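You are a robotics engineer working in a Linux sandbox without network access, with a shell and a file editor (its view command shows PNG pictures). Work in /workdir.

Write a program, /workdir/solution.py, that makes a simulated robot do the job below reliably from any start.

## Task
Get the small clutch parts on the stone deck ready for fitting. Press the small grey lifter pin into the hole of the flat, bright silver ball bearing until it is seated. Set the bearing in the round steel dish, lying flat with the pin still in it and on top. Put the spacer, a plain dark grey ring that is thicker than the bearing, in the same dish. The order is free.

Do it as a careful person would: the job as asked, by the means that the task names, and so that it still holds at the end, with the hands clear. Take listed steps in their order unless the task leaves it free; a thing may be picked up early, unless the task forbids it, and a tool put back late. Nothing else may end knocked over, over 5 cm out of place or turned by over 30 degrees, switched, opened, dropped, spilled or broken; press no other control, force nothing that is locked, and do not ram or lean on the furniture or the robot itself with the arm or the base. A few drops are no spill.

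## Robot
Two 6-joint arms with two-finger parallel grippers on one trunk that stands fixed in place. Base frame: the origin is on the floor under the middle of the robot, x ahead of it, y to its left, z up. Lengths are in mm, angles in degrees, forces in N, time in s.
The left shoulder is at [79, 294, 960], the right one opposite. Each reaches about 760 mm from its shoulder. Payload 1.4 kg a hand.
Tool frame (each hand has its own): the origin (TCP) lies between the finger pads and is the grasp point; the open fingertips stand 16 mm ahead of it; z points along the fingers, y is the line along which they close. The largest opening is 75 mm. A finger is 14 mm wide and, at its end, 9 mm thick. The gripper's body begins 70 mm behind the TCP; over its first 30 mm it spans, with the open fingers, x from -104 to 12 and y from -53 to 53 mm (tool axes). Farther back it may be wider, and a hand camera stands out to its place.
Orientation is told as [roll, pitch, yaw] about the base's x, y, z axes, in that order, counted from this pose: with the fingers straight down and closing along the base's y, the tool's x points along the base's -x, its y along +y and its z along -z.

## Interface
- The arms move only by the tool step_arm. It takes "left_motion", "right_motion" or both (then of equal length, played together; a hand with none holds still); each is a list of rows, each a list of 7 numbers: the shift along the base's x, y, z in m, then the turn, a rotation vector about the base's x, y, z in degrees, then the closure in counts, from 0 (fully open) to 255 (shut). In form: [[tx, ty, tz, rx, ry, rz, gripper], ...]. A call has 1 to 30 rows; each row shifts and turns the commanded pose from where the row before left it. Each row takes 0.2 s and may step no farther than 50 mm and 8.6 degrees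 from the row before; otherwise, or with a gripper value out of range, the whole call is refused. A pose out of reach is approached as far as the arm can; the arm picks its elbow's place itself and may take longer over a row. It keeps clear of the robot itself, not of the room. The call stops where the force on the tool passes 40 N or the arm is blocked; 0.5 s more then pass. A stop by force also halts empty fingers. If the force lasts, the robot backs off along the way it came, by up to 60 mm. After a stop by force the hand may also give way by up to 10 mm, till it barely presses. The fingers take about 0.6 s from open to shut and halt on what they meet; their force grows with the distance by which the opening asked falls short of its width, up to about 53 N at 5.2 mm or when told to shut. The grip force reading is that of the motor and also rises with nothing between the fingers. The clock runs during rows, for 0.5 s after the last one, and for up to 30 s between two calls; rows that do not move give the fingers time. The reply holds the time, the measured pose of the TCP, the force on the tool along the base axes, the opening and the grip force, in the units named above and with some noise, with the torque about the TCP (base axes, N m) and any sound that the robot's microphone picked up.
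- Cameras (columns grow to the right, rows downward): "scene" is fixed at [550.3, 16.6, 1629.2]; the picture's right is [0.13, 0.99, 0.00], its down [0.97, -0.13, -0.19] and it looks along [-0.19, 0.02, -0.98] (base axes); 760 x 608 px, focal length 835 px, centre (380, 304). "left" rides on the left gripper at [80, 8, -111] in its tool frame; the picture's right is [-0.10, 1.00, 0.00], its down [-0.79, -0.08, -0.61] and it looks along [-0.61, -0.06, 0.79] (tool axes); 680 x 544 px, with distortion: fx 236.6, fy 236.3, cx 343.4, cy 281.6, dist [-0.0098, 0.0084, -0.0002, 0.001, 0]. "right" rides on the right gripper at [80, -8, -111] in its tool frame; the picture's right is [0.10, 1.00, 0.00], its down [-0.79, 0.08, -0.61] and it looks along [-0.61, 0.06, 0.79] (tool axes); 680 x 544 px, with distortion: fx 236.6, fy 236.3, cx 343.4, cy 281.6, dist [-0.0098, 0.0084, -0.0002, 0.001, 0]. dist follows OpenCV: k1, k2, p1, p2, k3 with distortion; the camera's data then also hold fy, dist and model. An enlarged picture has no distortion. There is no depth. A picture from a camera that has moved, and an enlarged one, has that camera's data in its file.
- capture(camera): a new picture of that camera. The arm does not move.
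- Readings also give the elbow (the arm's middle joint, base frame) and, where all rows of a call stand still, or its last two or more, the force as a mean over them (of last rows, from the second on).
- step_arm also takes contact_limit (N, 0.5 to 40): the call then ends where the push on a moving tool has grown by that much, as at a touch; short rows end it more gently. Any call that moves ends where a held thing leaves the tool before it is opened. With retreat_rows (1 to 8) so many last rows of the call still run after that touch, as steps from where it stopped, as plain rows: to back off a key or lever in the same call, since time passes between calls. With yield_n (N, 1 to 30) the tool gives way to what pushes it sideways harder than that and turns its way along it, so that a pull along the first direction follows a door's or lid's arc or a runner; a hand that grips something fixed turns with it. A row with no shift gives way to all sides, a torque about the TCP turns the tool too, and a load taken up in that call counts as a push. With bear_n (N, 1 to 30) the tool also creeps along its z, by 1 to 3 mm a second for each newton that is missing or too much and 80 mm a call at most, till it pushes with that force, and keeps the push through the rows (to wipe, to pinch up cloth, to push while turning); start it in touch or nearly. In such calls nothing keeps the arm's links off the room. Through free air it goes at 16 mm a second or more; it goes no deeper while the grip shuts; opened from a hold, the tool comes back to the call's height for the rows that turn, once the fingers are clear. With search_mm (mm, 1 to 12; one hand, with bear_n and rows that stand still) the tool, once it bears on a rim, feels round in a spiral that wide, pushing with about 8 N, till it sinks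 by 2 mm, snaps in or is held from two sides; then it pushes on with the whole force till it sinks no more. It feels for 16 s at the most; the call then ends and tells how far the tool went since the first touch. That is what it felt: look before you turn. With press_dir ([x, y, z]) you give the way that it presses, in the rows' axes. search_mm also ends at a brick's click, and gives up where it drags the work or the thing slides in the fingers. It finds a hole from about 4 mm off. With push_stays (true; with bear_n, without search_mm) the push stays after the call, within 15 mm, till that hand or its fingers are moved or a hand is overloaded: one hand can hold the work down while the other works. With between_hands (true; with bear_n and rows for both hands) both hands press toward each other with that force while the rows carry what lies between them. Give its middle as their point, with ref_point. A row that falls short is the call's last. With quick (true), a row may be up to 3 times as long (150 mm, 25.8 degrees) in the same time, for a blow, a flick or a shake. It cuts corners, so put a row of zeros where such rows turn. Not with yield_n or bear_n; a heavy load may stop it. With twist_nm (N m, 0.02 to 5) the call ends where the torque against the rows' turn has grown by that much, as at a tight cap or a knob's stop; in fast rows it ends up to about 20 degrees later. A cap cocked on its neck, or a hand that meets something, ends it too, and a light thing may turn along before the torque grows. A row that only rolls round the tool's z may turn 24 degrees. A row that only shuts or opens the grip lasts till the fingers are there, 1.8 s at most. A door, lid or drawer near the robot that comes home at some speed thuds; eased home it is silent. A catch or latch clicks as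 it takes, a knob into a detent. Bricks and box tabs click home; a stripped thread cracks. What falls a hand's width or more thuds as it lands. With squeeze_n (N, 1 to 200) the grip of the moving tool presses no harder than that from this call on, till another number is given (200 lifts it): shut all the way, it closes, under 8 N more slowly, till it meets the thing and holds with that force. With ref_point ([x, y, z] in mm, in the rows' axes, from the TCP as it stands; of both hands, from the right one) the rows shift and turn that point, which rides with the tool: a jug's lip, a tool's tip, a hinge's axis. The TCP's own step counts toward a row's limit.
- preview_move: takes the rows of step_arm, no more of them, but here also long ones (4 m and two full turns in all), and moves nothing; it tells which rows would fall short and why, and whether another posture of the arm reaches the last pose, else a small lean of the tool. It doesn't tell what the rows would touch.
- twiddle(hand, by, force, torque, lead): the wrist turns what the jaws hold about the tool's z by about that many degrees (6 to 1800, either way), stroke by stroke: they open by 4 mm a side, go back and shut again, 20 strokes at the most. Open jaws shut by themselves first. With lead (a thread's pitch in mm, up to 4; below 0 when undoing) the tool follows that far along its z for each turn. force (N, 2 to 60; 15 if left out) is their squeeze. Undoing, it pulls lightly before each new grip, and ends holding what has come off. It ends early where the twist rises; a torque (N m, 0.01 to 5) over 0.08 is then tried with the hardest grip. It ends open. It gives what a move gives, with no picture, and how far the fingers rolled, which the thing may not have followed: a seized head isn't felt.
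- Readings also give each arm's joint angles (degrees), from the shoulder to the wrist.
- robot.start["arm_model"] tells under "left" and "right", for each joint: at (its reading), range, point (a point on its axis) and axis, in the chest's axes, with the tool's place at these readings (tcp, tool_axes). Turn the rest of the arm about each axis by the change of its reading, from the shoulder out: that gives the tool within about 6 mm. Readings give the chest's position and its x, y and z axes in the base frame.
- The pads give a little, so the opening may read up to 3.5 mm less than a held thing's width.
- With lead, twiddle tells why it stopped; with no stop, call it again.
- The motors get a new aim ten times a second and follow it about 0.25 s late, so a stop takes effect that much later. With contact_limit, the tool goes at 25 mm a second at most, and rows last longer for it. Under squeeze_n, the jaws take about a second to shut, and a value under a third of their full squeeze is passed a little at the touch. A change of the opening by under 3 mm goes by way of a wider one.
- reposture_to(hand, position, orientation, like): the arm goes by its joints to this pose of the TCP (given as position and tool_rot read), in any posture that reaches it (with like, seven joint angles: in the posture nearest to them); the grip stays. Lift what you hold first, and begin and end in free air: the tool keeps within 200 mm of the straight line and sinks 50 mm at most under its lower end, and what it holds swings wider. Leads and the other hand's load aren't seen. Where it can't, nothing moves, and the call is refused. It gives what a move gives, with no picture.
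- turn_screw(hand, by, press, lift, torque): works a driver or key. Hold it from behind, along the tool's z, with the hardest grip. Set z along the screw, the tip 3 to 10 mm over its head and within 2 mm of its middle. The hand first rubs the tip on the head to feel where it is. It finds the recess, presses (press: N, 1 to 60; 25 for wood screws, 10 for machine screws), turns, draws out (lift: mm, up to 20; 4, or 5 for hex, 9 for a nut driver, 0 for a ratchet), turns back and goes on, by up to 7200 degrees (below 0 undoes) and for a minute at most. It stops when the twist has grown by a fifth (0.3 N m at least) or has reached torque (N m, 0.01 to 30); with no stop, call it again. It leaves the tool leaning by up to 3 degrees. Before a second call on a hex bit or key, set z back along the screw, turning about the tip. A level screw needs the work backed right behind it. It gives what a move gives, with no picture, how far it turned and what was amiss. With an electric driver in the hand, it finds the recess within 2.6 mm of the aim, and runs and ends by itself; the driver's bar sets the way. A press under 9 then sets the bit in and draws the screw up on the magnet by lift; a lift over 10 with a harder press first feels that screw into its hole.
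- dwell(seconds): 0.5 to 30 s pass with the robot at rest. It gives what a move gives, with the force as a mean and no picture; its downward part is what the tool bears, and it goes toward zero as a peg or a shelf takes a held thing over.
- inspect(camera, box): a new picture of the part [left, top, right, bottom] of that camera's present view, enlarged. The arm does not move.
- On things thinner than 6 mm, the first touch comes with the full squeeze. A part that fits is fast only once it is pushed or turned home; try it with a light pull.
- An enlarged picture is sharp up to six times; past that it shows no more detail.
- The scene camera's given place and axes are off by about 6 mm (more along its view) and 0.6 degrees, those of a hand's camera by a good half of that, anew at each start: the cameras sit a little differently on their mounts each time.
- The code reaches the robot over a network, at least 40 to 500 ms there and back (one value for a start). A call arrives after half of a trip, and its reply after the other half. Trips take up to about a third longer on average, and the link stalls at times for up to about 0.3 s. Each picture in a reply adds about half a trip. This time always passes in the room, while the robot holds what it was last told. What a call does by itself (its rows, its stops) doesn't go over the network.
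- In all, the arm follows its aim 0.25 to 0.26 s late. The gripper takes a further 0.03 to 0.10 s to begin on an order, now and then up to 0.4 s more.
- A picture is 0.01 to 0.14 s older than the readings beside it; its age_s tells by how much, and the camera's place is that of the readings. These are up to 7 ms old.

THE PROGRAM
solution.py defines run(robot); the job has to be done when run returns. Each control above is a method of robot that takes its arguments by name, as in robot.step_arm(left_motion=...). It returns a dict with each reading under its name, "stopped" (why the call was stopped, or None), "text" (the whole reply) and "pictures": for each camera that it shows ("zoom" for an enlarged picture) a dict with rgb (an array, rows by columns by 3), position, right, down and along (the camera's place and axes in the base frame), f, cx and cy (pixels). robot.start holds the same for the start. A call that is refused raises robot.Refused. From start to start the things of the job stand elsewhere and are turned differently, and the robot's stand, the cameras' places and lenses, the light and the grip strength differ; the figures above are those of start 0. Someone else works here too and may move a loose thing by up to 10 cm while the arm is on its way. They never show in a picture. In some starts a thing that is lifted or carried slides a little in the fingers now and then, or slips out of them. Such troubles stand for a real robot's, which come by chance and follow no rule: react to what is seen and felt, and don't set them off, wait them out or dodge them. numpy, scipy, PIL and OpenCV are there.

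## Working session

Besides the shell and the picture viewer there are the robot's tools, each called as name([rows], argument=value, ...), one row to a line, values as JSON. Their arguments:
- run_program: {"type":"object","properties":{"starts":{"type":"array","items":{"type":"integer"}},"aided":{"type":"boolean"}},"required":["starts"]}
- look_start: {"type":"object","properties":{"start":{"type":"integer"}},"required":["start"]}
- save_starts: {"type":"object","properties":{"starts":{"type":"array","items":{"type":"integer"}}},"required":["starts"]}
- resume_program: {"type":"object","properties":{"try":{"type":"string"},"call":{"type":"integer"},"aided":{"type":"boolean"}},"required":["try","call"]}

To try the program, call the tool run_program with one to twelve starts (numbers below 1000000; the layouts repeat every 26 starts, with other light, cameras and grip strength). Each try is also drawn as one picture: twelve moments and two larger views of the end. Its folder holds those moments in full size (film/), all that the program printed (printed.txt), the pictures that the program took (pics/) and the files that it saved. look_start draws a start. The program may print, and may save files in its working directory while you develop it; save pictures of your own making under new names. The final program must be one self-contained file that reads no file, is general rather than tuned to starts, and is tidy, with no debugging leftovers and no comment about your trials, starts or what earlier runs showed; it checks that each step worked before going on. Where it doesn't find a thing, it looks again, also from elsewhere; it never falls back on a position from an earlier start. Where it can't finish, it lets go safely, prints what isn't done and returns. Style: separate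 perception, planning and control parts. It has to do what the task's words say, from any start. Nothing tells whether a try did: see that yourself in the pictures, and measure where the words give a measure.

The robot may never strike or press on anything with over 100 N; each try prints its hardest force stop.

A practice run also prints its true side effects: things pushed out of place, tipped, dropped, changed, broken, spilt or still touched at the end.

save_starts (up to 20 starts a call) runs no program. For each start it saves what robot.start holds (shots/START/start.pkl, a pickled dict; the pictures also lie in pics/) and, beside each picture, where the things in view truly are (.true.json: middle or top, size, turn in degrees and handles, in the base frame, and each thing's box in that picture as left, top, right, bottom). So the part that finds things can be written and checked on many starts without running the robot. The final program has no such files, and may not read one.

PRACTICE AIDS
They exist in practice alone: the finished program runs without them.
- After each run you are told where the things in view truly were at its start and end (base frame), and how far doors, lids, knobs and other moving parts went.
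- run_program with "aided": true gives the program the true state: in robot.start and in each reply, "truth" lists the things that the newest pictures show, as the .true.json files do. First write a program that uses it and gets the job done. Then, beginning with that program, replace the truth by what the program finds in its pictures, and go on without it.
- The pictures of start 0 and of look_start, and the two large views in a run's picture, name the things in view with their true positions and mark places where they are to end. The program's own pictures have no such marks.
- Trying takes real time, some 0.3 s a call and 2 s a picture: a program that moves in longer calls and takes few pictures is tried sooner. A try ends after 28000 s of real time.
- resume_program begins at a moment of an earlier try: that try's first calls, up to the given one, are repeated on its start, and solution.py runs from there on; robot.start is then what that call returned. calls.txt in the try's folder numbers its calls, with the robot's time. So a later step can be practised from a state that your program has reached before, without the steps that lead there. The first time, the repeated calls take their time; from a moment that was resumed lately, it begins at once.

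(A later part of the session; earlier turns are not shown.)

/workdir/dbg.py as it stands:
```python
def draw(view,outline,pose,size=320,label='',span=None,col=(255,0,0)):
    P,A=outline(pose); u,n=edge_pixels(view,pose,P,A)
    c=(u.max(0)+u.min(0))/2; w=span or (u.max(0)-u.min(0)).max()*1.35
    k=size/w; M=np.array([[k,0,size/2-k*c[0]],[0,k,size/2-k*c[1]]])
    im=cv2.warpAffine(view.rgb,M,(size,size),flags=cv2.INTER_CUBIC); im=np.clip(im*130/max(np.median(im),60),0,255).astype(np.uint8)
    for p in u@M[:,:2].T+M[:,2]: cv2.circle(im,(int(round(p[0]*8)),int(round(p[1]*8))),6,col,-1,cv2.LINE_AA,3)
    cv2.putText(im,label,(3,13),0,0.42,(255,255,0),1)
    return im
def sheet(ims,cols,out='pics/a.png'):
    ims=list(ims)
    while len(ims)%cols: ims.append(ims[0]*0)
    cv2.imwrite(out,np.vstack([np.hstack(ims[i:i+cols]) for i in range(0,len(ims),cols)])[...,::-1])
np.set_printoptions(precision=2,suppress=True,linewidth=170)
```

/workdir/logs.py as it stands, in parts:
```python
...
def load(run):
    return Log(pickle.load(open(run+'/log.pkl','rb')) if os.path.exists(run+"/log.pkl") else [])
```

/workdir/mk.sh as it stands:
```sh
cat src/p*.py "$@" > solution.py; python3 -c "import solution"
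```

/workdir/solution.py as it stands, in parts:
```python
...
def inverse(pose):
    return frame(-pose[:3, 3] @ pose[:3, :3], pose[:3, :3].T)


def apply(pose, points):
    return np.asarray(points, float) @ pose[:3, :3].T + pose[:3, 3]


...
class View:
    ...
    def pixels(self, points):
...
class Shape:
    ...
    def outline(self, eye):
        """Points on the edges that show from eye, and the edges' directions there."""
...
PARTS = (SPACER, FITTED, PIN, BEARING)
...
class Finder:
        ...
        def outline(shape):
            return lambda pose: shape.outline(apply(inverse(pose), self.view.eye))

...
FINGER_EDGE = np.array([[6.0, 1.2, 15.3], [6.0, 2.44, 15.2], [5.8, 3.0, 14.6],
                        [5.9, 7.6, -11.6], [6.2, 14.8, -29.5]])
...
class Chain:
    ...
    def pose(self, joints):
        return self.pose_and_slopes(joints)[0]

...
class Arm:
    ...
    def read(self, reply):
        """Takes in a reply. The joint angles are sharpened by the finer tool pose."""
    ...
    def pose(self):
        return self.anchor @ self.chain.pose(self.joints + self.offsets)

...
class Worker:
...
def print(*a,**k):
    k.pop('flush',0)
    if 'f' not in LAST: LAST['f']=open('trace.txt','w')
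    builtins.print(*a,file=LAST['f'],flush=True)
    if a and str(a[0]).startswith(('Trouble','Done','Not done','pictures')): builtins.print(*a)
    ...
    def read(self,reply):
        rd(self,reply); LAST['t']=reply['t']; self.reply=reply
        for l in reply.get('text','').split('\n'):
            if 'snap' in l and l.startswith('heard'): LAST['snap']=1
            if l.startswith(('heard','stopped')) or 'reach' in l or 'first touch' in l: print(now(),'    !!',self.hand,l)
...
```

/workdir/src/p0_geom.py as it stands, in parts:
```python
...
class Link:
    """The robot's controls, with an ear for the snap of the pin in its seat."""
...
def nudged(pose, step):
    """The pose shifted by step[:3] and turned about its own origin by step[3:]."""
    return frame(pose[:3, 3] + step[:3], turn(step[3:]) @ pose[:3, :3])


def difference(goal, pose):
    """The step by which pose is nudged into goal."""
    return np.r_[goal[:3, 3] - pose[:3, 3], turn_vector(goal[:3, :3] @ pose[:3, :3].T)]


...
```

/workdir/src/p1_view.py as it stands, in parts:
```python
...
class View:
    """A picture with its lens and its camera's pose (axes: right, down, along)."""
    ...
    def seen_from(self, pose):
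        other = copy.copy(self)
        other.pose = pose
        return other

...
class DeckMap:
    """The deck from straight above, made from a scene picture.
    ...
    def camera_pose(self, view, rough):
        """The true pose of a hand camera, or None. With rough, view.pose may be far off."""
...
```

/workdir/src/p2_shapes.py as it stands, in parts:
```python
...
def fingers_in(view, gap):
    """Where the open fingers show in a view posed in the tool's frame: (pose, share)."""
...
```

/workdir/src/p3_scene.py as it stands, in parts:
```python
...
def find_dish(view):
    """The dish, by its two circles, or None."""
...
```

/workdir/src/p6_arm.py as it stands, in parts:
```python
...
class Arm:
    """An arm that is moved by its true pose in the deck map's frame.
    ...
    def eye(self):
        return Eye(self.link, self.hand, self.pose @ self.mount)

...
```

View /workdir/pics/a.png

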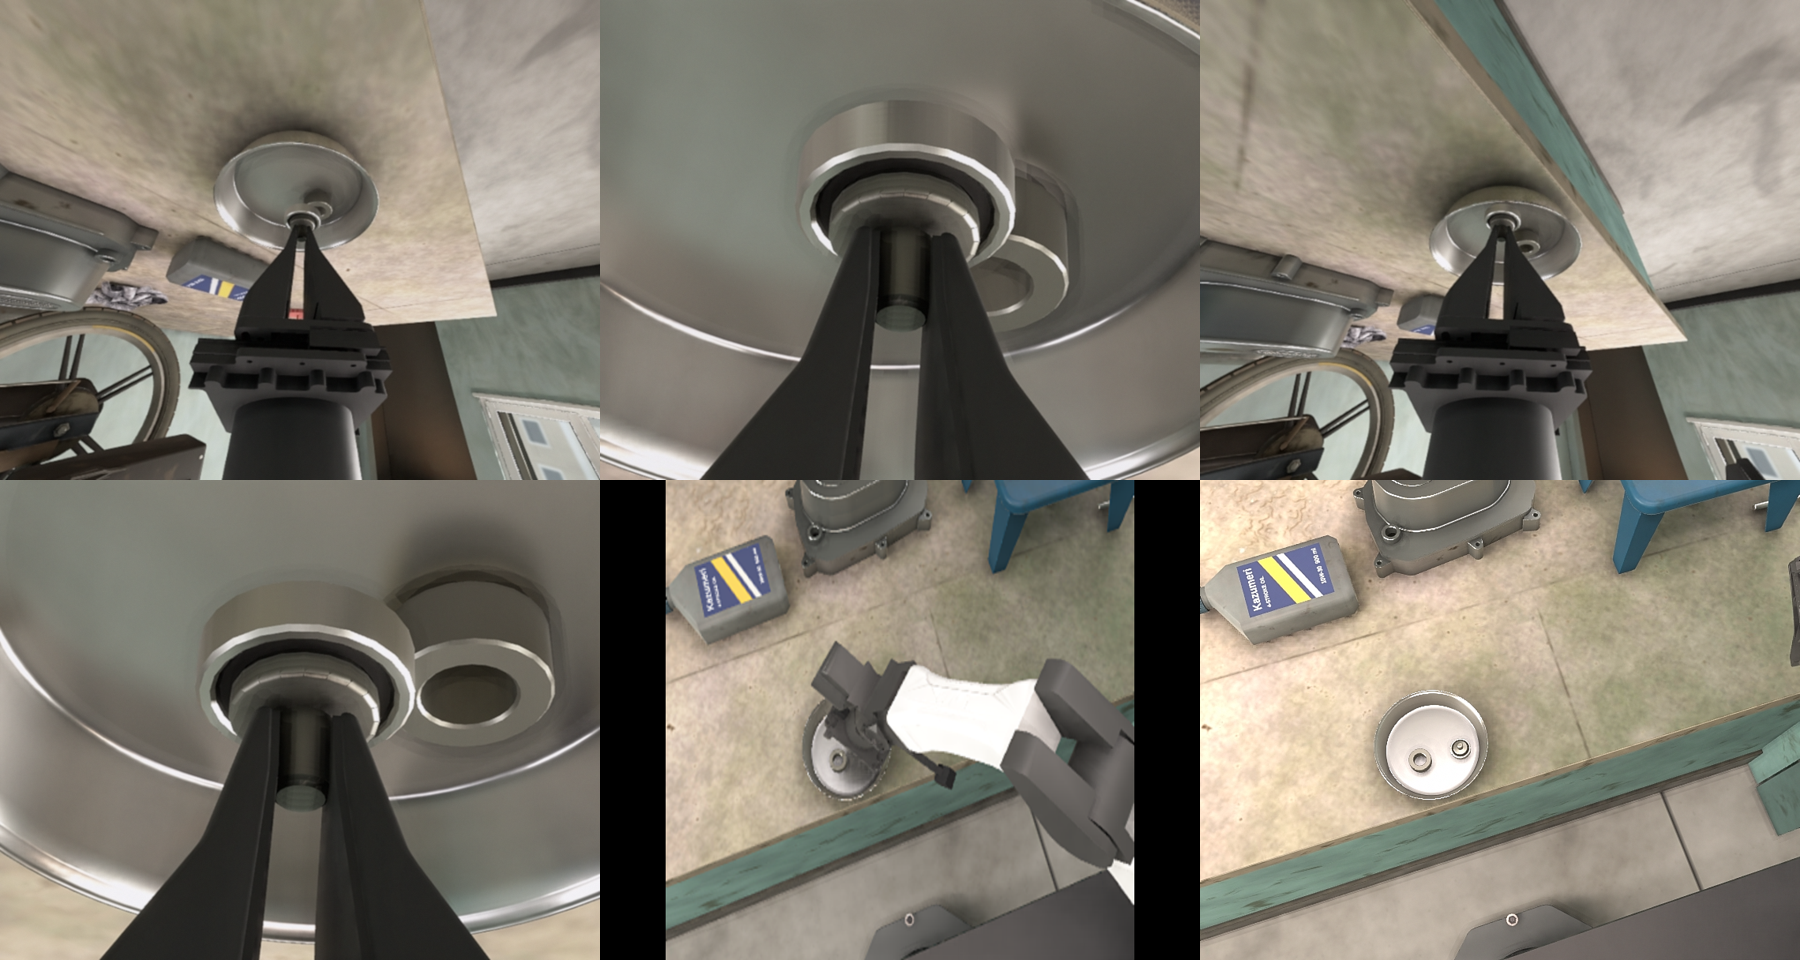

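```bash
cd /workdir && grep -v -E "recognise|miss " runs/032_start120/trace.txt | cut -c1-190 | sed -n 1,75p; cat t_log.py logs.py
```

```text
   0.0 survey 
   7.2       open_to left 50 gap 50.2 at [332.6 349.8 951.3] corner z 214.3
  15.0    calibrate_mount left -> True 
  15.0       fix [-9.7  5.8  4.1  1.6 -0.6 -0.3] z 209 front 384
  18.7       open_to right 50 gap 49.9 at [ 332.1 -349.3  950.5] corner z 213.6
  32.4    calibrate_mount right -> True 
  32.4       fix [-12.5  10.7  -3.2   2.1  -1.8  -1.6] z 215 front 384
  39.7    find_dish  -> <dish [498. 120. 720.] t0 s0.61> 
  39.7 take R(c12 left <spacer [500.7 -98.6 719.9] t0 s0.90> [c0 [500.7 -98.6 719.9] h-42 l34] [c0 [498. 144. 734.] h-20 lNone])
  48.4       open_to left 47 gap 46.8 at [335.6 348.  948.2] corner z 211.2
  57.8       fix [-2.7  3.3 -2.2  0.2  0.1 -0. ] z 123 front 384
  57.8    see left <spacer [500.7 -98.6 719.9] t0 s0.90> 10 -> <spacer [500.8 -98.7 719.8] t0 s0.98> #4
  62.5       fix [ 0.6  0.8 -0.3  0.  -0.   0. ] z 84 front 384
  62.5    see left <spacer [500.8 -98.7 719.8] t0 s0.98> 5 -> <spacer [500.9 -98.7 719.8] t0 s0.92> #5
  65.5    see left <spacer [500.9 -98.7 719.8] t0 s0.92> 5 -> <spacer [500.6 -99.1 719.5] t0 s0.91> #6
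  68.2       shut left gap 25.1 moved [ 1.  -0.9  0.5] corner z 3.8
  68.2       held spacer d [ 1.  -0.5 -0.4  0.4  0.2 -0.3] lean 34.1 s0.84
  68.2 deliver left
  76.1       fix [-0.7 -3.8  1.  -0.2 -0.1 -0.1] z 123 front 384
  76.1    find_dish  -> <dish [498. 120. 720.] t0 s0.50> 
  76.1    lower [c0 [486.  140.8 734. ] h-20 lNone]
  76.1       held spacer d [ 0.1 -0.  -0.1  0.   0.1 -0. ] lean 34.2 s0.72
  87.1       open_to left 41 gap 40.7 at [483.8 142.2 754.5] corner z 17.9
  90.0 survey 
  95.1    find_dish  -> <dish [498. 120. 720.] t0 s0.62> 
  95.1 take R(c6 right <pin [ 483.5 -172.2  720. ] t0 s0.92> [c6 [ 483.5 -172.2  720. ] h32 l22] [c0 [ 439.6 -149.1  720.9] h22 lNone])
 102.2       open_to right 25 gap 24.8 at [ 331.8 -347.6  946.8] corner z 209.9
 109.4       fix [-1.5  2.2  0.6  0.1 -0.2  0.1] z 160 front 384
 109.4    see right <pin [ 483.5 -172.2  720. ] t0 s0.92> 10 -> <pin [ 483.5 -172.   720. ] t0 s0.87> #14
 116.0       fix [ 0.2 -1.6  0.2  0.   0.  -0.2] z 123 front 384
 116.0    see right <pin [ 483.5 -172.   720. ] t0 s0.87> 5 -> <pin [ 483.6 -172.1  719.7] t0 s0.85> #15
 119.5    see right <pin [ 483.6 -172.1  719.7] t0 s0.85> 5 -> <pin [ 483.4 -171.8  719.5] t0 s0.92> #16
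 122.1       shut right gap 6.4 moved [-0.4  0.4 -0.7] corner z 11.5
 122.1       held pin d [-0.7 -0.1 -0.2 -0.1 -0.3  0.1] lean 21.7 s0.82
 122.1 fit_pin right
 126.1       fix [0.7 0.3 0.3 0.  0.1 0.1] z 128 front 368
 126.1       held pin d [-0.3  0.1  0.1 -0.1 -0.7  0. ] lean 21.0 s0.81
 126.1    see right <bearing [ 439.6 -149.1  719.9] t0 s0.88> 8 -> <bearing [ 440.1 -148.9  719.4] t0 s0.97> #19
 131.2    see right <bearing [ 440.1 -148.9  719.4] t0 s0.97> 6 -> <bearing [ 440.2 -149.5  719.1] t0 s0.94> #20
 142.2    work_in right 21.7 -> True off [-5.   0.3  3.6]
 144.8     !! right heard: snap
 148.7       held bearing with the pin d [ 0.4  0.  -0.2 -0.2  0.6  0.1] lean 21.6 s0.79
 148.7    lifts_bearing right -> True 
 148.7 deliver right
 148.7 put_down right [c74 [420. -80. 720.] h31 lNone]
 163.4       fix [ 0.9 -0.2 -0.1 -0.1 -0.  -0.1] z 129 front 368
 163.4    lower [c74 [420. -80. 720.] h31 lNone]
 163.4       held bearing with the pin d [ 0.1 -0.  -0.2  0.1  0.2 -0. ] lean 21.8 s0.80
 172.6       open_to right 22 gap 22.5 at [419.3 -80.4 748.8] corner z 11.8
 175.5 survey 
 180.8    find_dish  -> <dish [498. 120. 720.] t0 s0.62> 
 180.8 take R(c12 left <bearing with t [420.7 -79.9 720. ] t0 s0.73> [c0 [420.7 -79.9 720. ] h-46 l34] [c0 [498.  96. 734.] h-25 lNone])
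 187.9       open_to left 25 gap 25.0 at [337.2 351.7 946.8] corner z 209.8
 196.8       fix [-0.1  2.7 -1.   0.2  0.  -0. ] z 133 front 368
 196.8    see left <bearing with t [420.7 -79.9 720. ] t0 s0.73> 10 -> <bearing with t [420.7 -80.  720. ] t0 s0.95> #26
 205.1       fix [ 1.5  1.4 -0.3 -0.   0.   0.2] z 91 front 368
 205.1    see left <bearing with t [420.7 -80.  720. ] t0 s0.95> 5 -> <bearing with t [421.4 -80.6 719.9] t0 s0.82> #27
 213.9    see left <bearing with t [421.4 -80.6 719.9] t0 s0.82> 5 -> <bearing with t [421.4 -81.5 719.8] t0 s0.86> #28
 217.8    see left <bearing with t [421.4 -81.5 719.8] t0 s0.86> 5 -> <bearing with t [421.2 -81.  719.9] t0 s0.84> #29
 220.6       shut left gap 0.1 moved [ 0.7 -0.5  0.7] corner z 13.7
Trouble: the fingers did not close on the bearing with the pin as they should.
 222.2       open_to left 16 gap 16.0 at [418.9 -78.4 750.2] corner z 13.6
 222.2 survey 
 231.2    find_dish  -> <dish [498. 120. 720.] t0 s0.62> 
 231.2 take R(c11 left <bearing with t [414.1 -73.2 720. ] t0 s0.77> [c0 [414.1 -73.2 720. ] h-46 l22] [c11 [486.   99.2 734. ] h-10 lNone])
 238.8       open_to left 25 gap 25.2 at [334.5 347.7 949.6] corner z 212.7
 247.8       fix [ 0.3 -0.9  0.7  0.  -0.1  0.1] z 160 front 368
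 247.8    see left <bearing with t [414.1 -73.2 720. ] t0 s0.77> 10 -> <bearing with t [414.2 -73.3 719.8] t0 s0.94> #33
 254.5       fix [-0.3 -0.2 -0.1 -0.   0.  -0. ] z 120 front 368
 254.5    see left <bearing with t [414.2 -73.3 719.8] t0 s0.94> 5 -> <bearing with t [414.3 -73.3 719.9] t0 s0.96> #34
 261.8    see left <bearing with t [414.3 -73.3 719.9] t0 s0.96> 5 -> <bearing with t [414.9 -73.2 720.1] t0 s0.95> #35
 264.4       shut left gap 17.3 moved [ 1.  -0.4  0.3] corner z 12.6
Trouble: the fingers did not close on the bearing with the pin as they should.
 266.1       open_to left 33 gap 33.5 at [413.5 -72.4 750.4] corner z 13.4
 266.1 survey 
from logs import *
import sys
exec(open('dbg.py').read())
SH={s.name:s for s in PARTS}
ims=[]
for spec in sys.argv[1:]:
    run,idx=spec.split(':'); L=load(glob.glob('runs/%s_start%s'%tuple(run.split('.')))[0])
    for i in map(int,idx.split(',')):
        tag,v,e=L[i]; lab=f'{run} #{i} {tag}'
        if tag=='see': s=SH[e[0]]; pose=e[3][0] if e[3] else e[1]; lab+=' %.2f'%e[3][1] if e[3] else ' None'
        elif tag=='held': s=SH[e[0]]; pose=e[1]; lab+=' %.2f'%e[2]
        elif tag=='recognise': s=SH[e[1][0]]; pose=e[1][1]; lab+=' %.2f'%e[1][2]
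        else:
            im=cv2.resize(v.rgb.astype(np.uint8),(340,340)); cv2.putText(im,lab,(3,13),0,0.42,(255,255,0),1); ims.append(im); continue
        ims.append(draw(v,lambda p:s.outline(apply(inverse(p),v.eye)),pose,340,lab,span=62*v.scale_at(pose[:3,3])))
sheet(ims,min(len(ims),5))
from solution import *
import pickle,glob,os
class Log:
    def __init__(self,rows): self.rows=rows
    def __len__(self): return len(self.rows)
    def __getitem__(self,i):
        tag,pose,f,c,dist,rgb,extra=self.rows[i]
        v=View.__new__(View); v.pose,v.focal,v.centre,v.distortion=pose,f,c,dist
        if isinstance(rgb,np.ndarray) and rgb.ndim==1: rgb=cv2.imdecode(rgb,1)
        v.rgb=rgb.astype(np.float32); v.shade=blur(np.log(v.rgb+12),.8); v.size=np.array(rgb.shape[1::-1]); return tag,v,extra
def load(run):
    return Log(pickle.load(open(run+'/log.pkl','rb')) if os.path.exists(run+"/log.pkl") else [])
```

```bash
cd /workdir && export OMP_NUM_THREADS=1 && cp solution.py /tmp/dbg_solution.py && sh mk.sh && cat dbg.py && cat > t_fg.py <<'E'
from logs import *
import sys
exec(open('dbg.py').read())
SH={s.name:s for s in PARTS}
run,mi,gap=sys.argv[1],int(sys.argv[2]),float(sys.argv[3])
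L=load(glob.glob('runs/%s_start%s'%tuple(run.split('.')))[0])
mount=L[mi][1].pose; print(L[mi][0],mount.round(3))
ims=[]
for i in map(int,sys.argv[4].split(',')):
    tag,v,e=L[i]
    im=cv2.resize(v.rgb.astype(np.uint8),None,fx=1,fy=1)
    tool=v.pose@inverse(mount)
    g=gap if tag=='see' else 7
    for side in(-1,1):
        c=(FINGER_EDGE+[0,g/2,0])*[1,side,1]
        for a,b in zip(c,c[1:]):
            for p in v.pixels(apply(tool,np.linspace(a,b,8))): cv2.circle(im,tuple(np.round(p).astype(int)),1,(255,0,0),-1)
    if tag=='see': s=SH[e[0]]; pose=e[3][0] if e[3] else e[1]
    else: s=SH[e[0]]; pose=e[1]
    pts,_=s.outline(apply(inverse(pose),v.eye))
    for p in v.pixels(apply(pose,pts)): cv2.circle(im,tuple(np.round(p).astype(int)),1,(0,255,0),-1)
    h=inverse(tool)@pose
    print(i,tag,'foot in tool',h[:3,3].round(1),'top',apply(h,[0,0,23]).round(1))
    cv2.putText(im,f'#{i} {tag}',(3,15),0,0.6,(255,255,0),1); ims.append(im)
while len(ims)%3: ims.append(ims[0]*0)
W=np.vstack([np.hstack(ims[k:k+3]) for k in range(0,len(ims),3)])
cv2.imwrite('pics/a.png',W[...,::-1])
E
python3 t_fg.py 032.120 56 25 29,35,43,49,55,56
```

```text
def draw(view,outline,pose,size=320,label='',span=None,col=(255,0,0)):
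    P,A=outline(pose); u,n=edge_pixels(view,pose,P,A)
    c=(u.max(0)+u.min(0))/2; w=span or (u.max(0)-u.min(0)).max()*1.35
    k=size/w; M=np.array([[k,0,size/2-k*c[0]],[0,k,size/2-k*c[1]]])
    im=cv2.warpAffine(view.rgb,M,(size,size),flags=cv2.INTER_CUBIC); im=np.clip(im*130/max(np.median(im),60),0,255).astype(np.uint8)
    for p in u@M[:,:2].T+M[:,2]: cv2.circle(im,(int(round(p[0]*8)),int(round(p[1]*8))),6,col,-1,cv2.LINE_AA,3)
    cv2.putText(im,label,(3,13),0,0.42,(255,255,0),1)
    return im
def sheet(ims,cols,out='pics/a.png'):
    ims=list(ims)
    while len(ims)%cols: ims.append(ims[0]*0)
    cv2.imwrite(out,np.vstack([np.hstack(ims[i:i+cols]) for i in range(0,len(ims),cols)])[...,::-1])
np.set_printoptions(precision=2,suppress=True,linewidth=170)
held [[  -0.1    -0.79   -0.61   84.55]
 [   0.99   -0.08   -0.06    6.14]
 [   0.     -0.61    0.79 -111.87]
 [   0.      0.      0.      1.  ]]
29 see foot in tool [13.1 -0.1 27.1] top [ 0.2 -0.   8. ]
35 see foot in tool [ 7.3  0.8 28.5] top [-1.3  0.8  7.2]
43 see foot in tool [13.1 -0.3 26.6] top [ 0.2 -0.3  7.6]
49 see foot in tool [12.7 -0.3 28. ] top [-0.3 -0.3  9. ]
55 see foot in tool [13.8  0.  27.9] top [0.8 0.  8.9]
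56 held foot in tool [15.2 -0.2 27.8] top [ 1.4 -0.5  9.5]
```

View /workdir/pics/a.png

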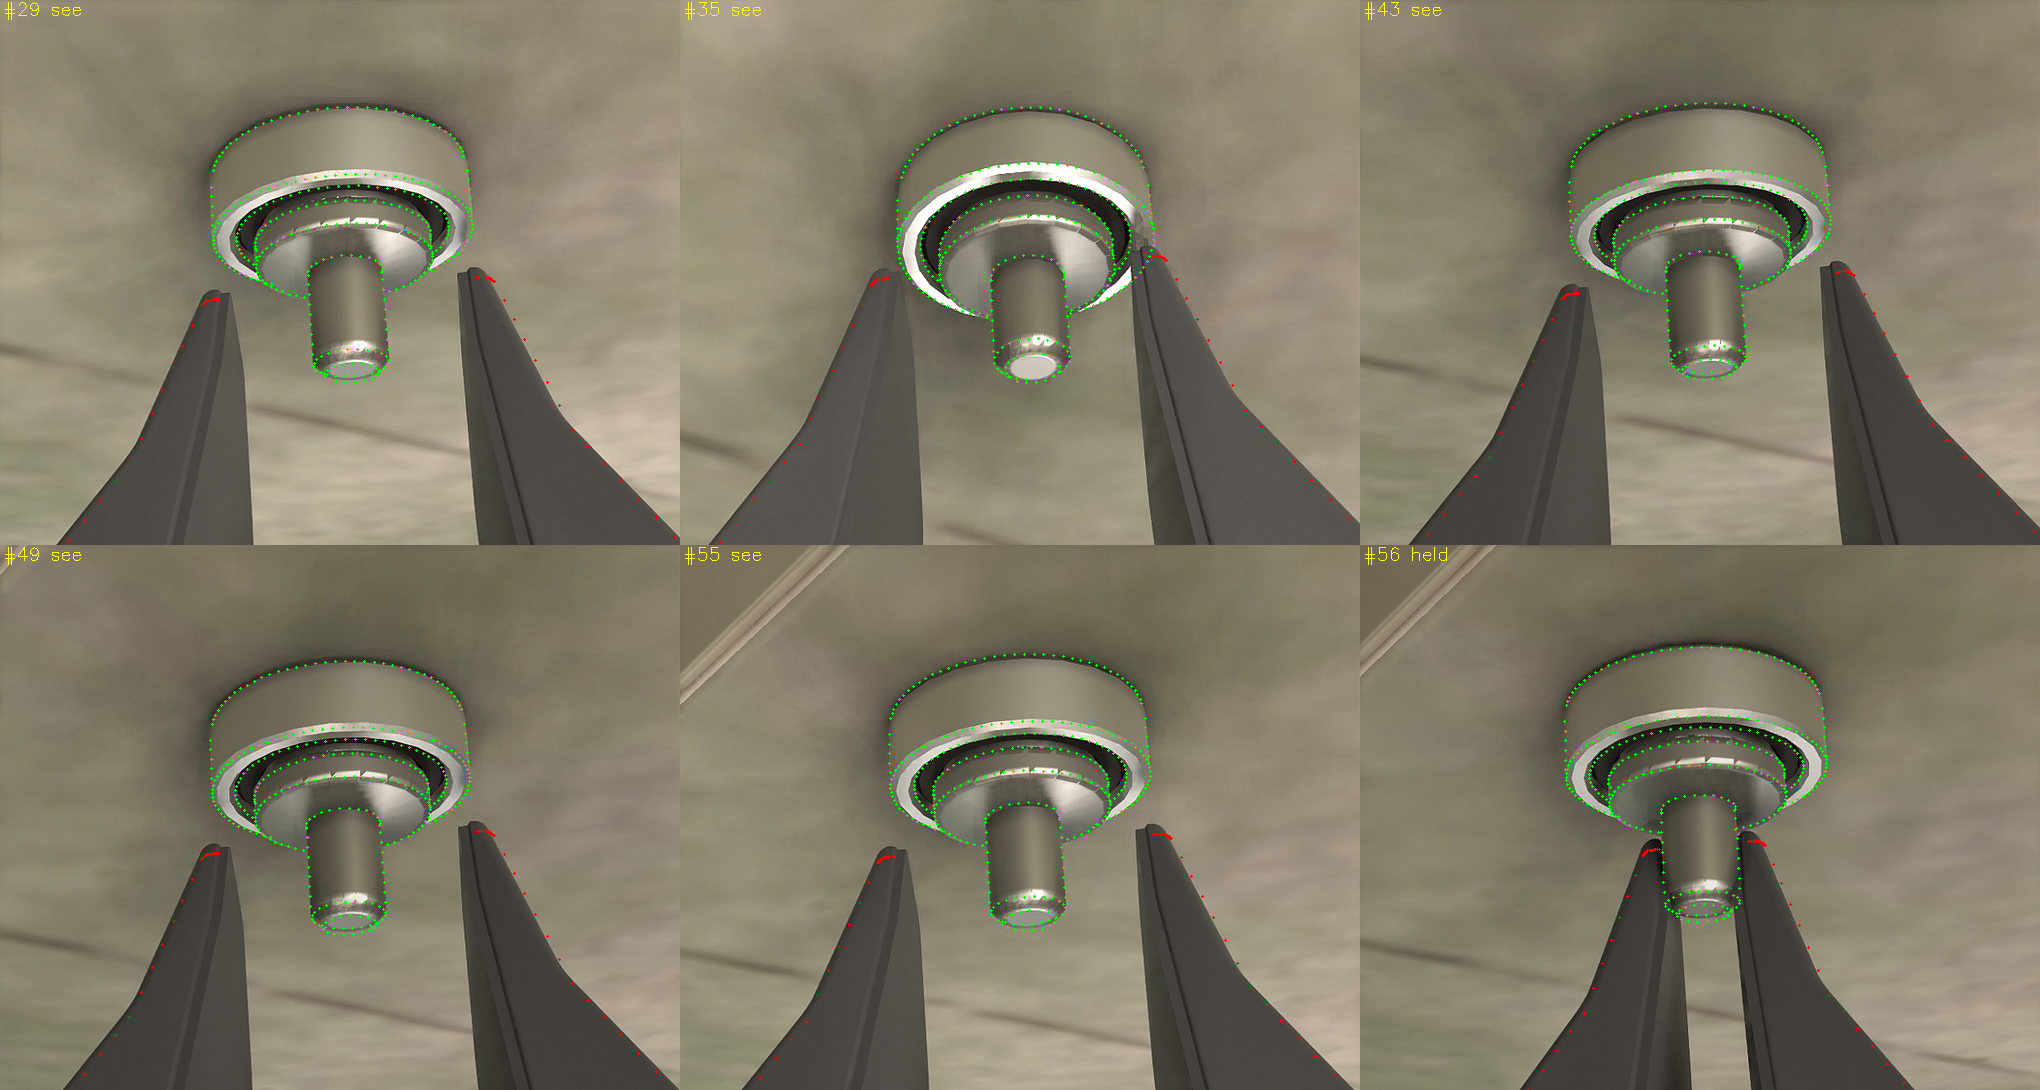

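```bash
cd /workdir && ls runs/032_start120/pics | head -20; cat runs/032_start120/pics/008_zoom.json 2>/dev/null| head -50; cat t_fing2.py; cat t_fing.py | head -60
```

```text
000_left.json
000_left.png
000_right.json
000_right.png
000_scene.json
000_scene.png
003_scene.json
003_scene.png
009_zoom.json
009_zoom.png
010_left.json
010_left.png
020_zoom.json
020_zoom.png
021_right.json
021_right.png
025_scene.json
025_scene.png
026_zoom.json
026_zoom.png
import pickle,sys,time
exec(''.join(open(f).read() for f in ('src/p0_geom.py','src/p1_view.py','src/p2_shapes.py','dbg.py')))
V=[]
for r,h,g,d in pickle.load(open('fing.pkl','rb')):
    v=View.__new__(View); v.__dict__=d; V.append((r,h,g,v))
def fo(gap,PL):
    P=[];A=[]
    for s in (-1,1):
        Q=(PL+[0,gap/2,0])*[1,s,1]
        for a,b,n in zip(Q[:-1],Q[1:],(3,3,20,20)):
            P+=[a+(b-a)*t for t in (np.arange(n)+.5)/n]; A+=[unit(b-a)]*n
    return lambda pose:(np.array(P),np.array(A))
PL=np.array([[6,1.2,15.6],[6,2.3,15.6],[6,3.2,14],[8,7.0,-11],[10,13,-30]]); PL0=PL.copy()
off=np.zeros((8,6))
for m in range(8):
    r,h,g,v=V[4*m+2]; sc,px=search_edges(v,fo(g,PL),np.eye(4),6)[0]
    d=(px-v.pixels(np.zeros(3)))/v.scale_at(np.zeros(3)); off[m,:3]=v.pose[:3,:2]@d
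for reach in (10,8,6,5,4,3,3,2):
    D=[]
    for i,(r,h,g,v) in enumerate(V):
        P,A=fo(g,PL)(0); u,n=edge_pixels(v,nudged(np.eye(4),off[i//4]),P,A)
        o,c=nearest_edges(blur(v.shade,1.5),u,n,reach); w=np.clip((c-.08)/.05,0,1)*v.shows(u)*(g>5)
        D.append((u+o[:,None]*n,n,w))
    def res(x):
        PL=x[:15].reshape(5,3); off=x[15:].reshape(8,6); R=[(off[:,:3]/3).ravel(),(off[:,3:]/.35).ravel(),(PL-PL0).ravel()/np.r_[[5,.1,5],[5,5,5]*3,[5,5,.1]]]
        for i,(r,h,g,v) in enumerate(V):
            t,n,w=D[i]; u=v.pixels(apply(nudged(np.eye(4),off[i//4]),fo(g,PL)(0)[0])); R.append(((u-t)*n).sum(1)*w)
        return np.concatenate(R)
    s=least_squares(res,np.r_[PL.ravel(),off.ravel()],loss='soft_l1',f_scale=1,max_nfev=8); PL=s.x[:15].reshape(5,3); off=s.x[15:].reshape(8,6)
print(PL,off,np.median(abs(s.fun)),sep='\n')
sheet([draw(v,fo(g,PL),nudged(np.eye(4),off[i//4]),400,f'{r} {h} {g}') for i,(r,h,g,v) in enumerate(V) if i in (1,2,3,12,13,14,15,16)],4)
def tool(m,h): return frame(m[h+'_position'],Rotation.from_euler('xyz',m[h+'_tool_rot'],degrees=True).as_matrix()@FINGERS_DOWN)
A=[]
for s in range(40):
    st=pickle.load(open(f'shots/{s}/start.pkl','rb'))
    for h in ('left','right'):
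        v=View(st['pictures'][h]); v=v.seen_from(inverse(tool(st,h))@v.pose); o=fo(st[h+'_finger_gap'],PL)
        sc,px=search_edges(v,o,np.eye(4),7)[0]; d=(px-v.pixels(np.zeros(3)))/v.scale_at(np.zeros(3))
        p,sh=fit_edges(v,o,frame(v.pose[:3,:2]@d),[5,5,5,.35,.35,.35],(2,1.5,1,1,1)); A.append([*p[:3,3],sh])
A=np.array(A); ok=A[:,3]>.7; print(ok.sum(),A[ok].mean(0),A[ok].std(0),np.abs(A[ok]).max(0)); print(A[::2][ok[::2]].mean(0),A[1::2][ok[1::2]].mean(0)); print(A[[0,1,2,3,12,13,22,23]])
import pickle,sys,time
exec(''.join(open(f).read() for f in ('src/p0_geom.py','src/p1_view.py','src/p2_shapes.py','dbg.py')))
def tool(m,h): return frame(m[h+'_position'],Rotation.from_euler('xyz',m[h+'_tool_rot'],degrees=True).as_matrix()@FINGERS_DOWN)
V=[]
for run in '008_start0 008_start1 008_start6 008_start11'.split():
    d=pickle.load(open(f'runs/{run}/log.pkl','rb'))
    for h in ('left','right'):
        Z=[l for l in d['log'] if l['kind']=='pic' and l['cam']==h and 'zoom' in l['rep']['pictures']][-4:]
        for l in Z:
            v=View(l['rep']['pictures']['zoom']); v=v.seen_from(inverse(tool(l['move'],h))@v.pose)
            V.append((run,h,l['move'][h+'_finger_gap'],v))
# silhouette of dark fingers, row by row
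from scipy.ndimage import label
def sil(v):
    g=v.rgb.mean(2); row0=np.median(g[:150]); 
    sat=v.rgb.max(2)-v.rgb.min(2)
    return g,row0
pickle.dump([(r,h,g,v.__dict__) for r,h,g,v in V],open('fing.pkl','wb'))
PL=np.array([[7,0.6,16],[7,2.2,15.5],[8.5,6.5,-3],[10,17,-30]])
def fo(gap,PL=PL):
    P=[];A=[]
    for s in (-1,1):
        Q=(PL+[0,gap/2,0])*[1,s,1]
        for a,b,n in zip(Q[:-1],Q[1:],(4,20,20)):
            P+=[a+(b-a)*t for t in (np.arange(n)+.5)/n]; A+=[unit(b-a)]*n
    return lambda pose:(np.array(P),np.array(A))
sheet([draw(v,fo(g),np.eye(4),400,f'{r} {h} {g}',span=None) for r,h,g,v in V[:4]+V[12:20]],4)
```

save_starts(starts=[120,121])

```text
shots/120: start.pkl, pics/000_scene.true.json, pics/000_right.true.json, pics/000_left.true.json
shots/121: start.pkl, pics/000_scene.true.json, pics/000_right.true.json, pics/000_left.true.json
```

```bash
cd /workdir && export OMP_NUM_THREADS=1 && cat > t_cal.py <<'E'
from logs import *
import sys,json
from PIL import Image
exec(open('dbg.py').read())
def pic(path):
    d=json.load(open(path+'.json')); d['rgb']=np.array(Image.open(path+'.png').convert('RGB')); return d
class R: pass
st=pickle.load(open('shots/120/start.pkl','rb'))
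r=R(); r.start=st; link=Link(r)
print(json.load(open('runs/032_start120/pics/009_zoom.json')))
out=[]
for run in ('032_start120',):
  for hand,f,gap in (('left','009_zoom',50.2),('right','020_zoom',49.9)):
    arm=Arm(link,hand); print(hand,'nominal',arm.mount[:3,3],arm.mount[:3,:3].ravel())
    v=View(pic(f'runs/{run}/pics/{f}')).seen_from(arm.mount)
    pose,share=fingers_in(v,gap); m=inverse(pose)@arm.mount
    print(share,difference(pose,np.eye(4)),m[:3,3],'along',(m[:3,3]-arm.mount[:3,3])@arm.mount[:3,2])
    im=cv2.resize(np.clip(v.rgb*1.3,0,255).astype(np.uint8),None,fx=1.5,fy=1.5,interpolation=cv2.INTER_CUBIC)
    for side in(-1,1):
        c=(FINGER_EDGE+[0,gap/2,0])*[1,side,1]
        for a,b in zip(c,c[1:]):
            for p in v.pixels(apply(pose,np.linspace(a,b,8))): cv2.circle(im,tuple(np.round((p+.5)*1.5-.5).astype(int)),1,(255,0,0),-1)
    out.append(im)
cv2.imwrite('pics/a.png',np.hstack(out)[...,::-1])
E
python3 t_cal.py
```

```text
{'position': [415.9, 145.7, 928.5], 'right': [0.4949, 0.8681, 0.0385], 'down': [0.4222, -0.2789, 0.8625], 'along': [0.7595, -0.4106, -0.5045], 'f': 853.7, 'cx': 345.4, 'cy': 325.4, 'age_s': 0.02}
left nominal [  80.46    7.77 -109.6 ] [-0.1  -0.79 -0.61  1.   -0.08 -0.06  0.   -0.61  0.79]
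0.7897975437173548 [-4.23  1.64  2.17 -0.02 -0.07  0.02] [  84.55    6.14 -111.87] along -4.190985417024261
right nominal [  79.73   -8.32 -110.9 ] [ 0.1  -0.79 -0.61  1.    0.08  0.06  0.   -0.61  0.79]
1.0 [-6.07 -0.83  5.07  0.18 -0.14 -0.09] [  85.53   -7.71 -116.15] along -7.650341713235789
```

View /workdir/pics/a.png

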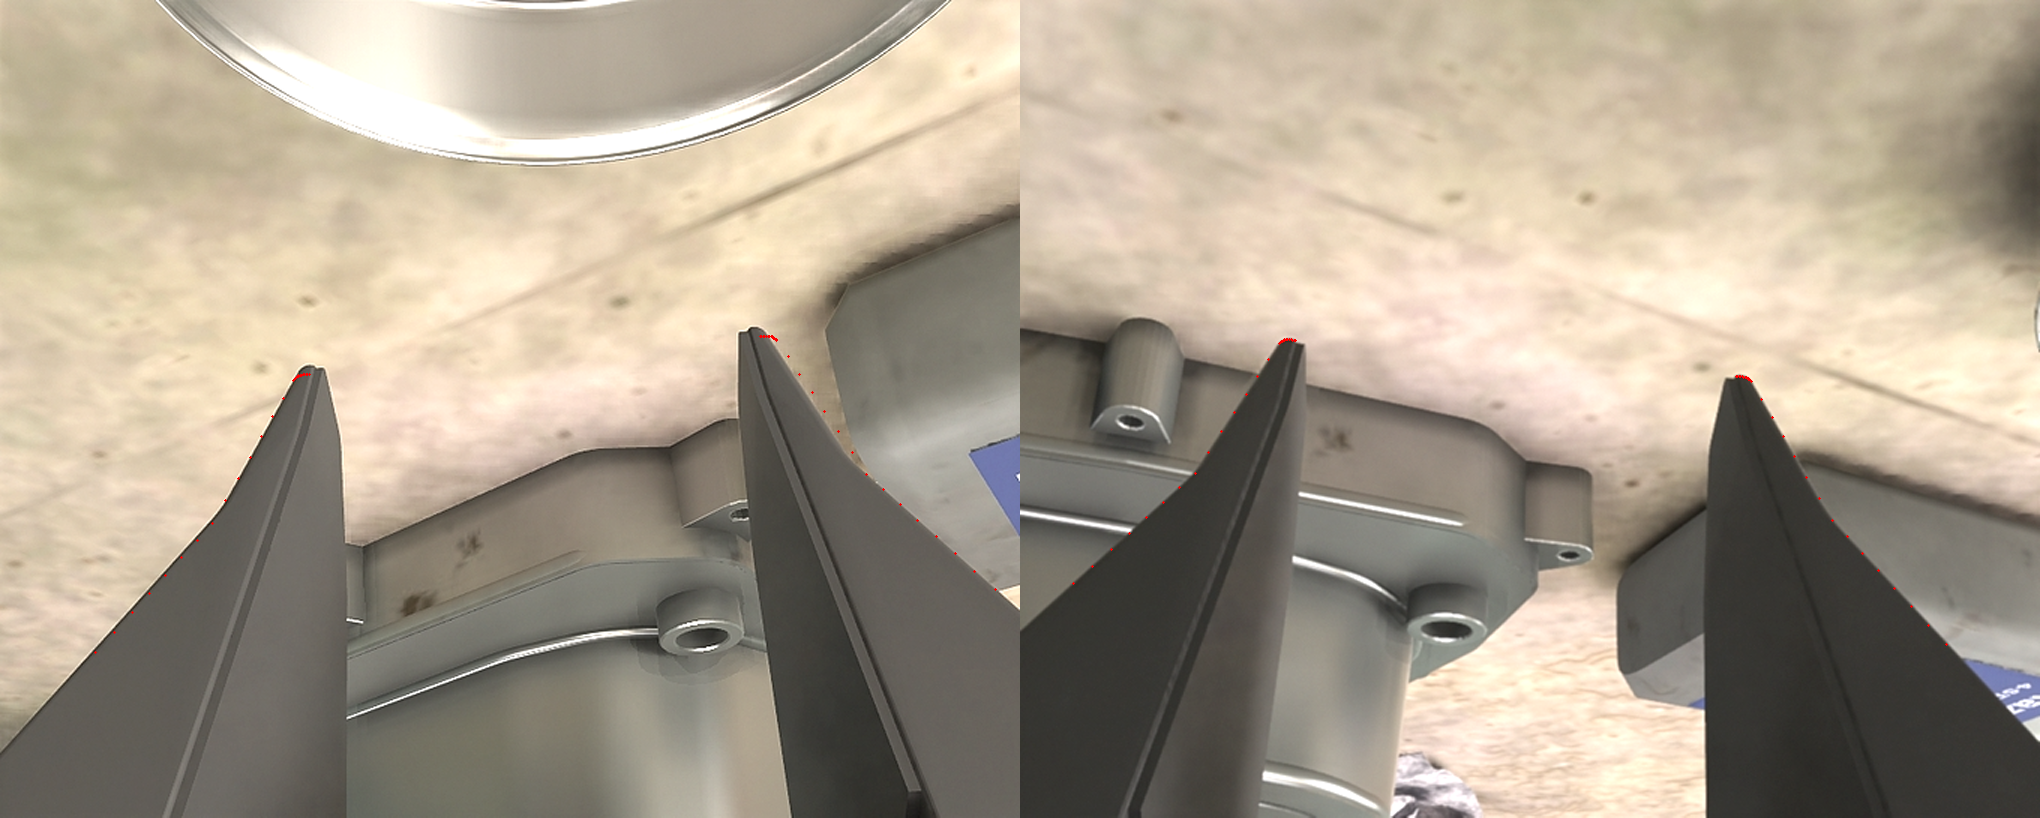

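```bash
cd /workdir && export OMP_NUM_THREADS=1 && ls runs/031_start120/pics/*.png | xargs -n1 basename | tr '\n' ' '; cat > t_fix.py <<'E'
from logs import *
import sys,json
from PIL import Image
exec(open('dbg.py').read())
def pic(path):
    d=json.load(open(path+'.json')); d['rgb']=np.array(Image.open(path+'.png').convert('RGB')); return d
run=sys.argv[1]
sc=None; corr={}
for f in sorted(glob.glob(f'runs/{run}/pics/*.png')):
    n=os.path.basename(f)[:-4]
    if n.startswith('000'): continue
    if n.endswith('scene'):
        if not os.path.exists(f[:-4]+'.json'): 
            d=pic(f'runs/{run}/pics/000_scene'); d['rgb']=np.array(Image.open(f).convert('RGB'))
        else: d=pic(f[:-4])
        s=View(d); sc=DeckMap(s,np.inf); di=find_dish(s); print(n,'dish',di and di.foot)
    elif n.endswith(('left','right')):
        v=View(pic(f[:-4])); h=n.split('_')[1]
        g=v.seen_from(nudged(v.pose,corr.get(h,np.zeros(6))))
        p=sc.camera_pose(g,True); p2=sc.camera_pose(g,False)
        print(n,'read',v.eye,'fix-read',None if p is None else difference(p,v.pose),'| fine',None if p2 is None else difference(p2,v.pose)[:3])
        if p is not None: corr[h]=difference(p,v.pose); di=find_dish(v.seen_from(p)); print('      dish',di and (di.foot,di.share))
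E
python3 t_fix.py 031_start120
```

```text
000_left.png 000_right.png 000_scene.png 003_scene.png 009_zoom.png 010_left.png 020_zoom.png 021_right.png 025_scene.png 026_zoom.png 027_zoom.png 028_zoom.png 029_zoom.png 030_zoom.png 032_zoom.png 039_left.png 040_zoom.png 043_left.png 044_zoom.png 047_zoom.png 050_zoom.png 054_left.png 055_zoom.png 066_scene.png 067_zoom.png 068_zoom.png 069_zoom.png 070_zoom.png 071_zoom.png 072_zoom.png 074_zoom.png 080_right.png 081_zoom.png 086_right.png 087_zoom.png 090_zoom.png 092_zoom.png 095_right.png 097_zoom.png 098_zoom.png 099_scene.png 100_zoom.png 101_zoom.png 102_zoom.png 103_zoom.png 104_zoom.png 105_zoom.png 106_zoom.png 109_right.png 110_zoom.png 111_zoom.png 113_zoom.png 120_zoom.png 124_right.png 125_zoom.png 134_right.png 135_zoom.png 150_scene.png 151_zoom.png 152_zoom.png 153_zoom.png 003_scene dish [498. 120. 720.]
010_left read [415.  146.  930.3] fix-read [-14.8    5.66   4.66   1.66  -0.44  -0.31] | fine [-13.29   5.36   4.88]
      dish (array([498., 121., 720.]), np.float32(0.597028))
021_right read [ 415.4 -146.   931.4] fix-read [-18.99   7.67  -0.41   2.36  -1.58  -1.62] | fine [-18.98   7.66  -0.44]
      dish (array([497., 123., 720.]), np.float32(0.37924492))
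025_scene dish [498. 120. 720.]
039_left read [416.   -9.3 839.8] fix-read [-16.02   9.67   1.31   1.61  -0.8   -0.11] | fine [-16.02   9.67   1.31]
      dish None
043_left read [418.2 -10.5 802.9] fix-read [-15.72  10.13   1.23   1.63  -0.8   -0.14] | fine [-15.72  10.13   1.23]
      dish None
054_left read [373.4 187.3 839.7] fix-read [-15.16   6.2    2.48   1.6   -0.3   -0.01] | fine [-15.18   6.2    2.47]
      dish (array([498., 120., 720.]), np.float32(0.4801091))
066_scene dish [498. 120. 720.]
080_right read [ 399.6 -251.3  880.5] fix-read [-19.63   8.02   0.14   1.85  -1.93  -1.58] | fine [-19.63   8.02   0.13]
      dish None
086_right read [ 399.8 -252.9  842.7] fix-read [-19.28   7.78   0.74   1.85  -1.87  -1.55] | fine [-19.27   7.78   0.73]
      dish None
095_right read [ 343.4 -213.8  847.1] fix-read [-18.72   8.12   0.88   2.12  -1.75  -1.72] | fine [-18.72   8.12   0.88]
      dish None
099_scene dish [498. 120. 720.]
109_right read [ 297.8 -270.5  848.8] fix-read [-17.99  11.06   0.91   1.99  -2.04  -1.43] | fine [-18.36  11.12   1.37]
      dish None
124_right read [400.9   1.1 883.1] fix-read [-15.91   6.94   2.63   3.17  -1.8   -1.81] | fine [-15.91   6.95   2.63]
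      dish (array([497., 121., 720.]), np.float32(0.4978674))
134_right read [346.9 -75.6 883.8] fix-read [-30.23  -1.38  -8.62   0.54   1.06  -1.45] | fine None
      dish (array([439.,  58., 720.]), np.float32(0.43697646))
150_scene dish [440.  58. 720.]
```

```bash
cd /workdir && cat > solution.py <<'E'
def run(robot):
    s=robot.start
    for k in ('t','right_position','right_tool_rot','right_wrist_force','right_torque','right_joint angles','right_elbow','right_finger_gap','stopped'): print(k,s.get(k))
    r=robot.capture(camera='right'); 
    for t in r.get('truth',[]): print(str(t)[:170])
    robot.capture(camera='scene'); robot.capture(camera='left')
E
grep -E "lower|miss|open_to|find_dish|deliver|Trouble|fix|held" runs/032_start121/trace.txt | cut -c1-170 | awk '/deliver/{p=1} /survey|take/{p=0} p' | head -70
```

```text
 106.5 deliver right
 114.2       fix None z 77 front 448
 114.2    find_dish  -> <dish [570. 160. 720.] t0 s0.26> 
 117.6       fix None z 57 front 448
 117.6    find_dish  -> None 
 117.6    find_dish  -> <dish [575. 153. 720.] t0 s0.27> 
 122.0       fix None z 56 front 448
 122.0    find_dish  -> None 
 122.0    find_dish  -> <dish [574. 153. 720.] t0 s0.29> 
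 122.0    lower [c10 [575. 177. 734.] h43 lNone]
 122.0       held spacer d [-1.2 -0.2  2.  -0.2 -0.   0.3] lean 55.1 s0.68
 126.5          miss [-0.2  0.4 -0.4] sag [ -1   3 -10   1   1   3] elbow 51 F [-0.1, 0.9, 1.5]
 128.7          miss [1.3 1.  4.1] sag [-2  2 -8 -1  0  3] elbow 51 F [-0.8, 0.7, 1.1]
 130.5          miss [1.9 1.6 5.6] sag [-2  2 -8 -1  0  3] elbow 51 F [1.7, 2.3, 0.3]
 132.6          miss [2.  2.4 6.5] sag [-2  2 -8 -1  0  3] elbow 50 F [-11.1, -10.6, 2.5]
 134.2       open_to right 41 gap 40.9 at [567.6 170.8 757.2] corner z 23.0
 144.9    find_dish  -> <dish [568. 150. 720.] t0 s0.55> 
 150.9       open_to right 25 gap 25.1 at [ 332.2 -348.7  948.1] corner z 211.2
 159.1       fix [ 1.7 -0.  -1.7 -0.  -0.4 -0.3] z 161 front 448
 163.8          miss [ 0.  -0.4 -0.4] sag [-2  2 -1  0 -1  0] elbow 72 F [-1.2, 0.1, 2.5]
 163.8       fix [ 0.8 -0.5  0.8  0.  -0.  -0. ] z 120 front 448
 167.2          miss [ 1.1 -0.3  0.2] sag [-2  2 -2  0 -2  0] elbow 73 F [0.5, -0.5, 1.9]
 169.8       held pin d [-0.3 -0.1 -0.1 -0.1 -0.1  0. ] lean 22.0 s0.80
 174.0       fix [ 0.7 -1.9 -1.6 -0.1  0.1 -0.1] z 125 front 432
 174.0       held pin d [-0.4  0.   0.4  0.  -0.7 -0. ] lean 21.3 s0.84
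 179.0          miss [ 0.  -0.1 -0.5] sag [-1 -1 -5  4 -1  0] elbow 102 F [4.0, 2.1, -1.6]
 189.8       pushed 4 foot [482.1 -58.7 722.7] miss [-3.1 -3.3 -2.7 -0.6  0.6 -0.1] F [-5.2, -2.7, 3.7]
 192.4       pushed 8 foot [480.8 -58.5 717.6] miss [-1.3  0.2 -2.1  0.   0.1  0.1] F [-0.3, 0.1, 8.3]
 196.2          miss [-0.3 -0.6 -2.4] sag [-1 -2 -5  3 -1  1] elbow 89 F [0.8, 0.5, -3.6]
 196.2       held bearing with the pin d [ 0.4  0.  -0.1 -0.3  0.7  0.1] lean 22.0 s0.80
 196.2 deliver right
 200.4       fix [-0.2  0.8 -0.5  0.  -0.   0. ] z 127 front 432
 200.4    lower [c60 [480. -60. 720.] h30 lNone]
 200.4       held bearing with the pin d [ 0.   0.  -0.  -0.1 -0.1  0. ] lean 22.0 s0.79
 203.8          miss [1.3 1.7 3.7] sag [-1 -2 -5  3  1  2] elbow 92 F [0.2, 0.4, 1.3]
 205.6          miss [-0.1  0.4  1.6] sag [-2 -1 -4  2 -1  1] elbow 93 F [-0.8, -0.5, 1.3]
 207.9          miss [-0.6 -0.5  1.3] sag [-2  1 -4  1 -2  1] elbow 93 F [-1.1, 0.4, 1.9]
 209.5       open_to right 22 gap 22.2 at [478.9 -60.2 751.2] corner z 14.2
 217.9    find_dish  -> <dish [567. 150. 720.] t0 s0.56> 
 230.9       open_to left 25 gap 25.0 at [336.5 350.9 949.4] corner z 212.5
 239.7       fix [ 3.2  2.  -0.2  0.3  0.   0.1] z 159 front 432
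 244.2          miss [ 1.2 -0.4  2.2] sag [ 0  2 -4  0  2  0] elbow 62 F [-0.9, 1.4, 2.1]
 246.0          miss [-0.2  1.4 -3.6] sag [ 0  0  1 -4  2  1] elbow 63 F [4.6, -3.4, -1.4]
 247.8          miss [ 0.7  0.3 -0.8] sag [ 1  0 -2 -2  2  3] elbow 63 F [2.3, -0.6, -1.1]
 247.8       fix [ 1.   0.7 -0.4  0.1  0.   0.1] z 121 front 432
 251.1          miss [ 0.8 -0.8  3.5] sag [ 1 -1 -2 -1  2  2] elbow 63 F [-0.2, 0.2, 1.5]
 252.9          miss [0.5 0.3 0.9] sag [ 1  0  0 -2  2  2] elbow 64 F [0.1, -1.3, 1.3]
 255.5       held bearing with the pin d [-0.5 -0.2 -0.   0.2 -0.2 -0.1] lean 22.1 s0.88
 255.5 deliver left
 262.6       fix [-1.8 -3.9  0.4 -0.3 -0.  -0.2] z 161 front 432
 262.6    find_dish  -> <dish [569. 150. 720.] t0 s0.48> 
 262.6    lower [c0 [546.2 138.  734. ] h-18 lNone]
 262.6       held bearing with the pin d [-0.3  0.1  0.5  0.1 -0.1 -0.1] lean 22.0 s0.82
 267.9          miss [-0.4 -0.4  3. ] sag [ 0 -4  0 -2  1  2] elbow 80 F [-1.0, 0.7, 1.6]
 269.7          miss [-0.5  0.   1.5] sag [ 0 -2  0 -4 -1  1] elbow 80 F [-3.6, 0.5, 1.2]
 272.1          miss [ 1.4 -0.1  2.1] sag [-1 -1 -1 -4 -2  0] elbow 81 F [-0.2, -0.4, 1.4]
 273.9          miss [ 1.1 -0.3  1.9] sag [-1 -1 -1 -4 -2  0] elbow 81 F [0.1, -0.3, 1.5]
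 275.5       open_to left 23 gap 23.6 at [544.5 138.7 765.1] corner z 28.1
 283.9    find_dish  -> <dish [568. 150. 720.] t0 s0.55> 
```

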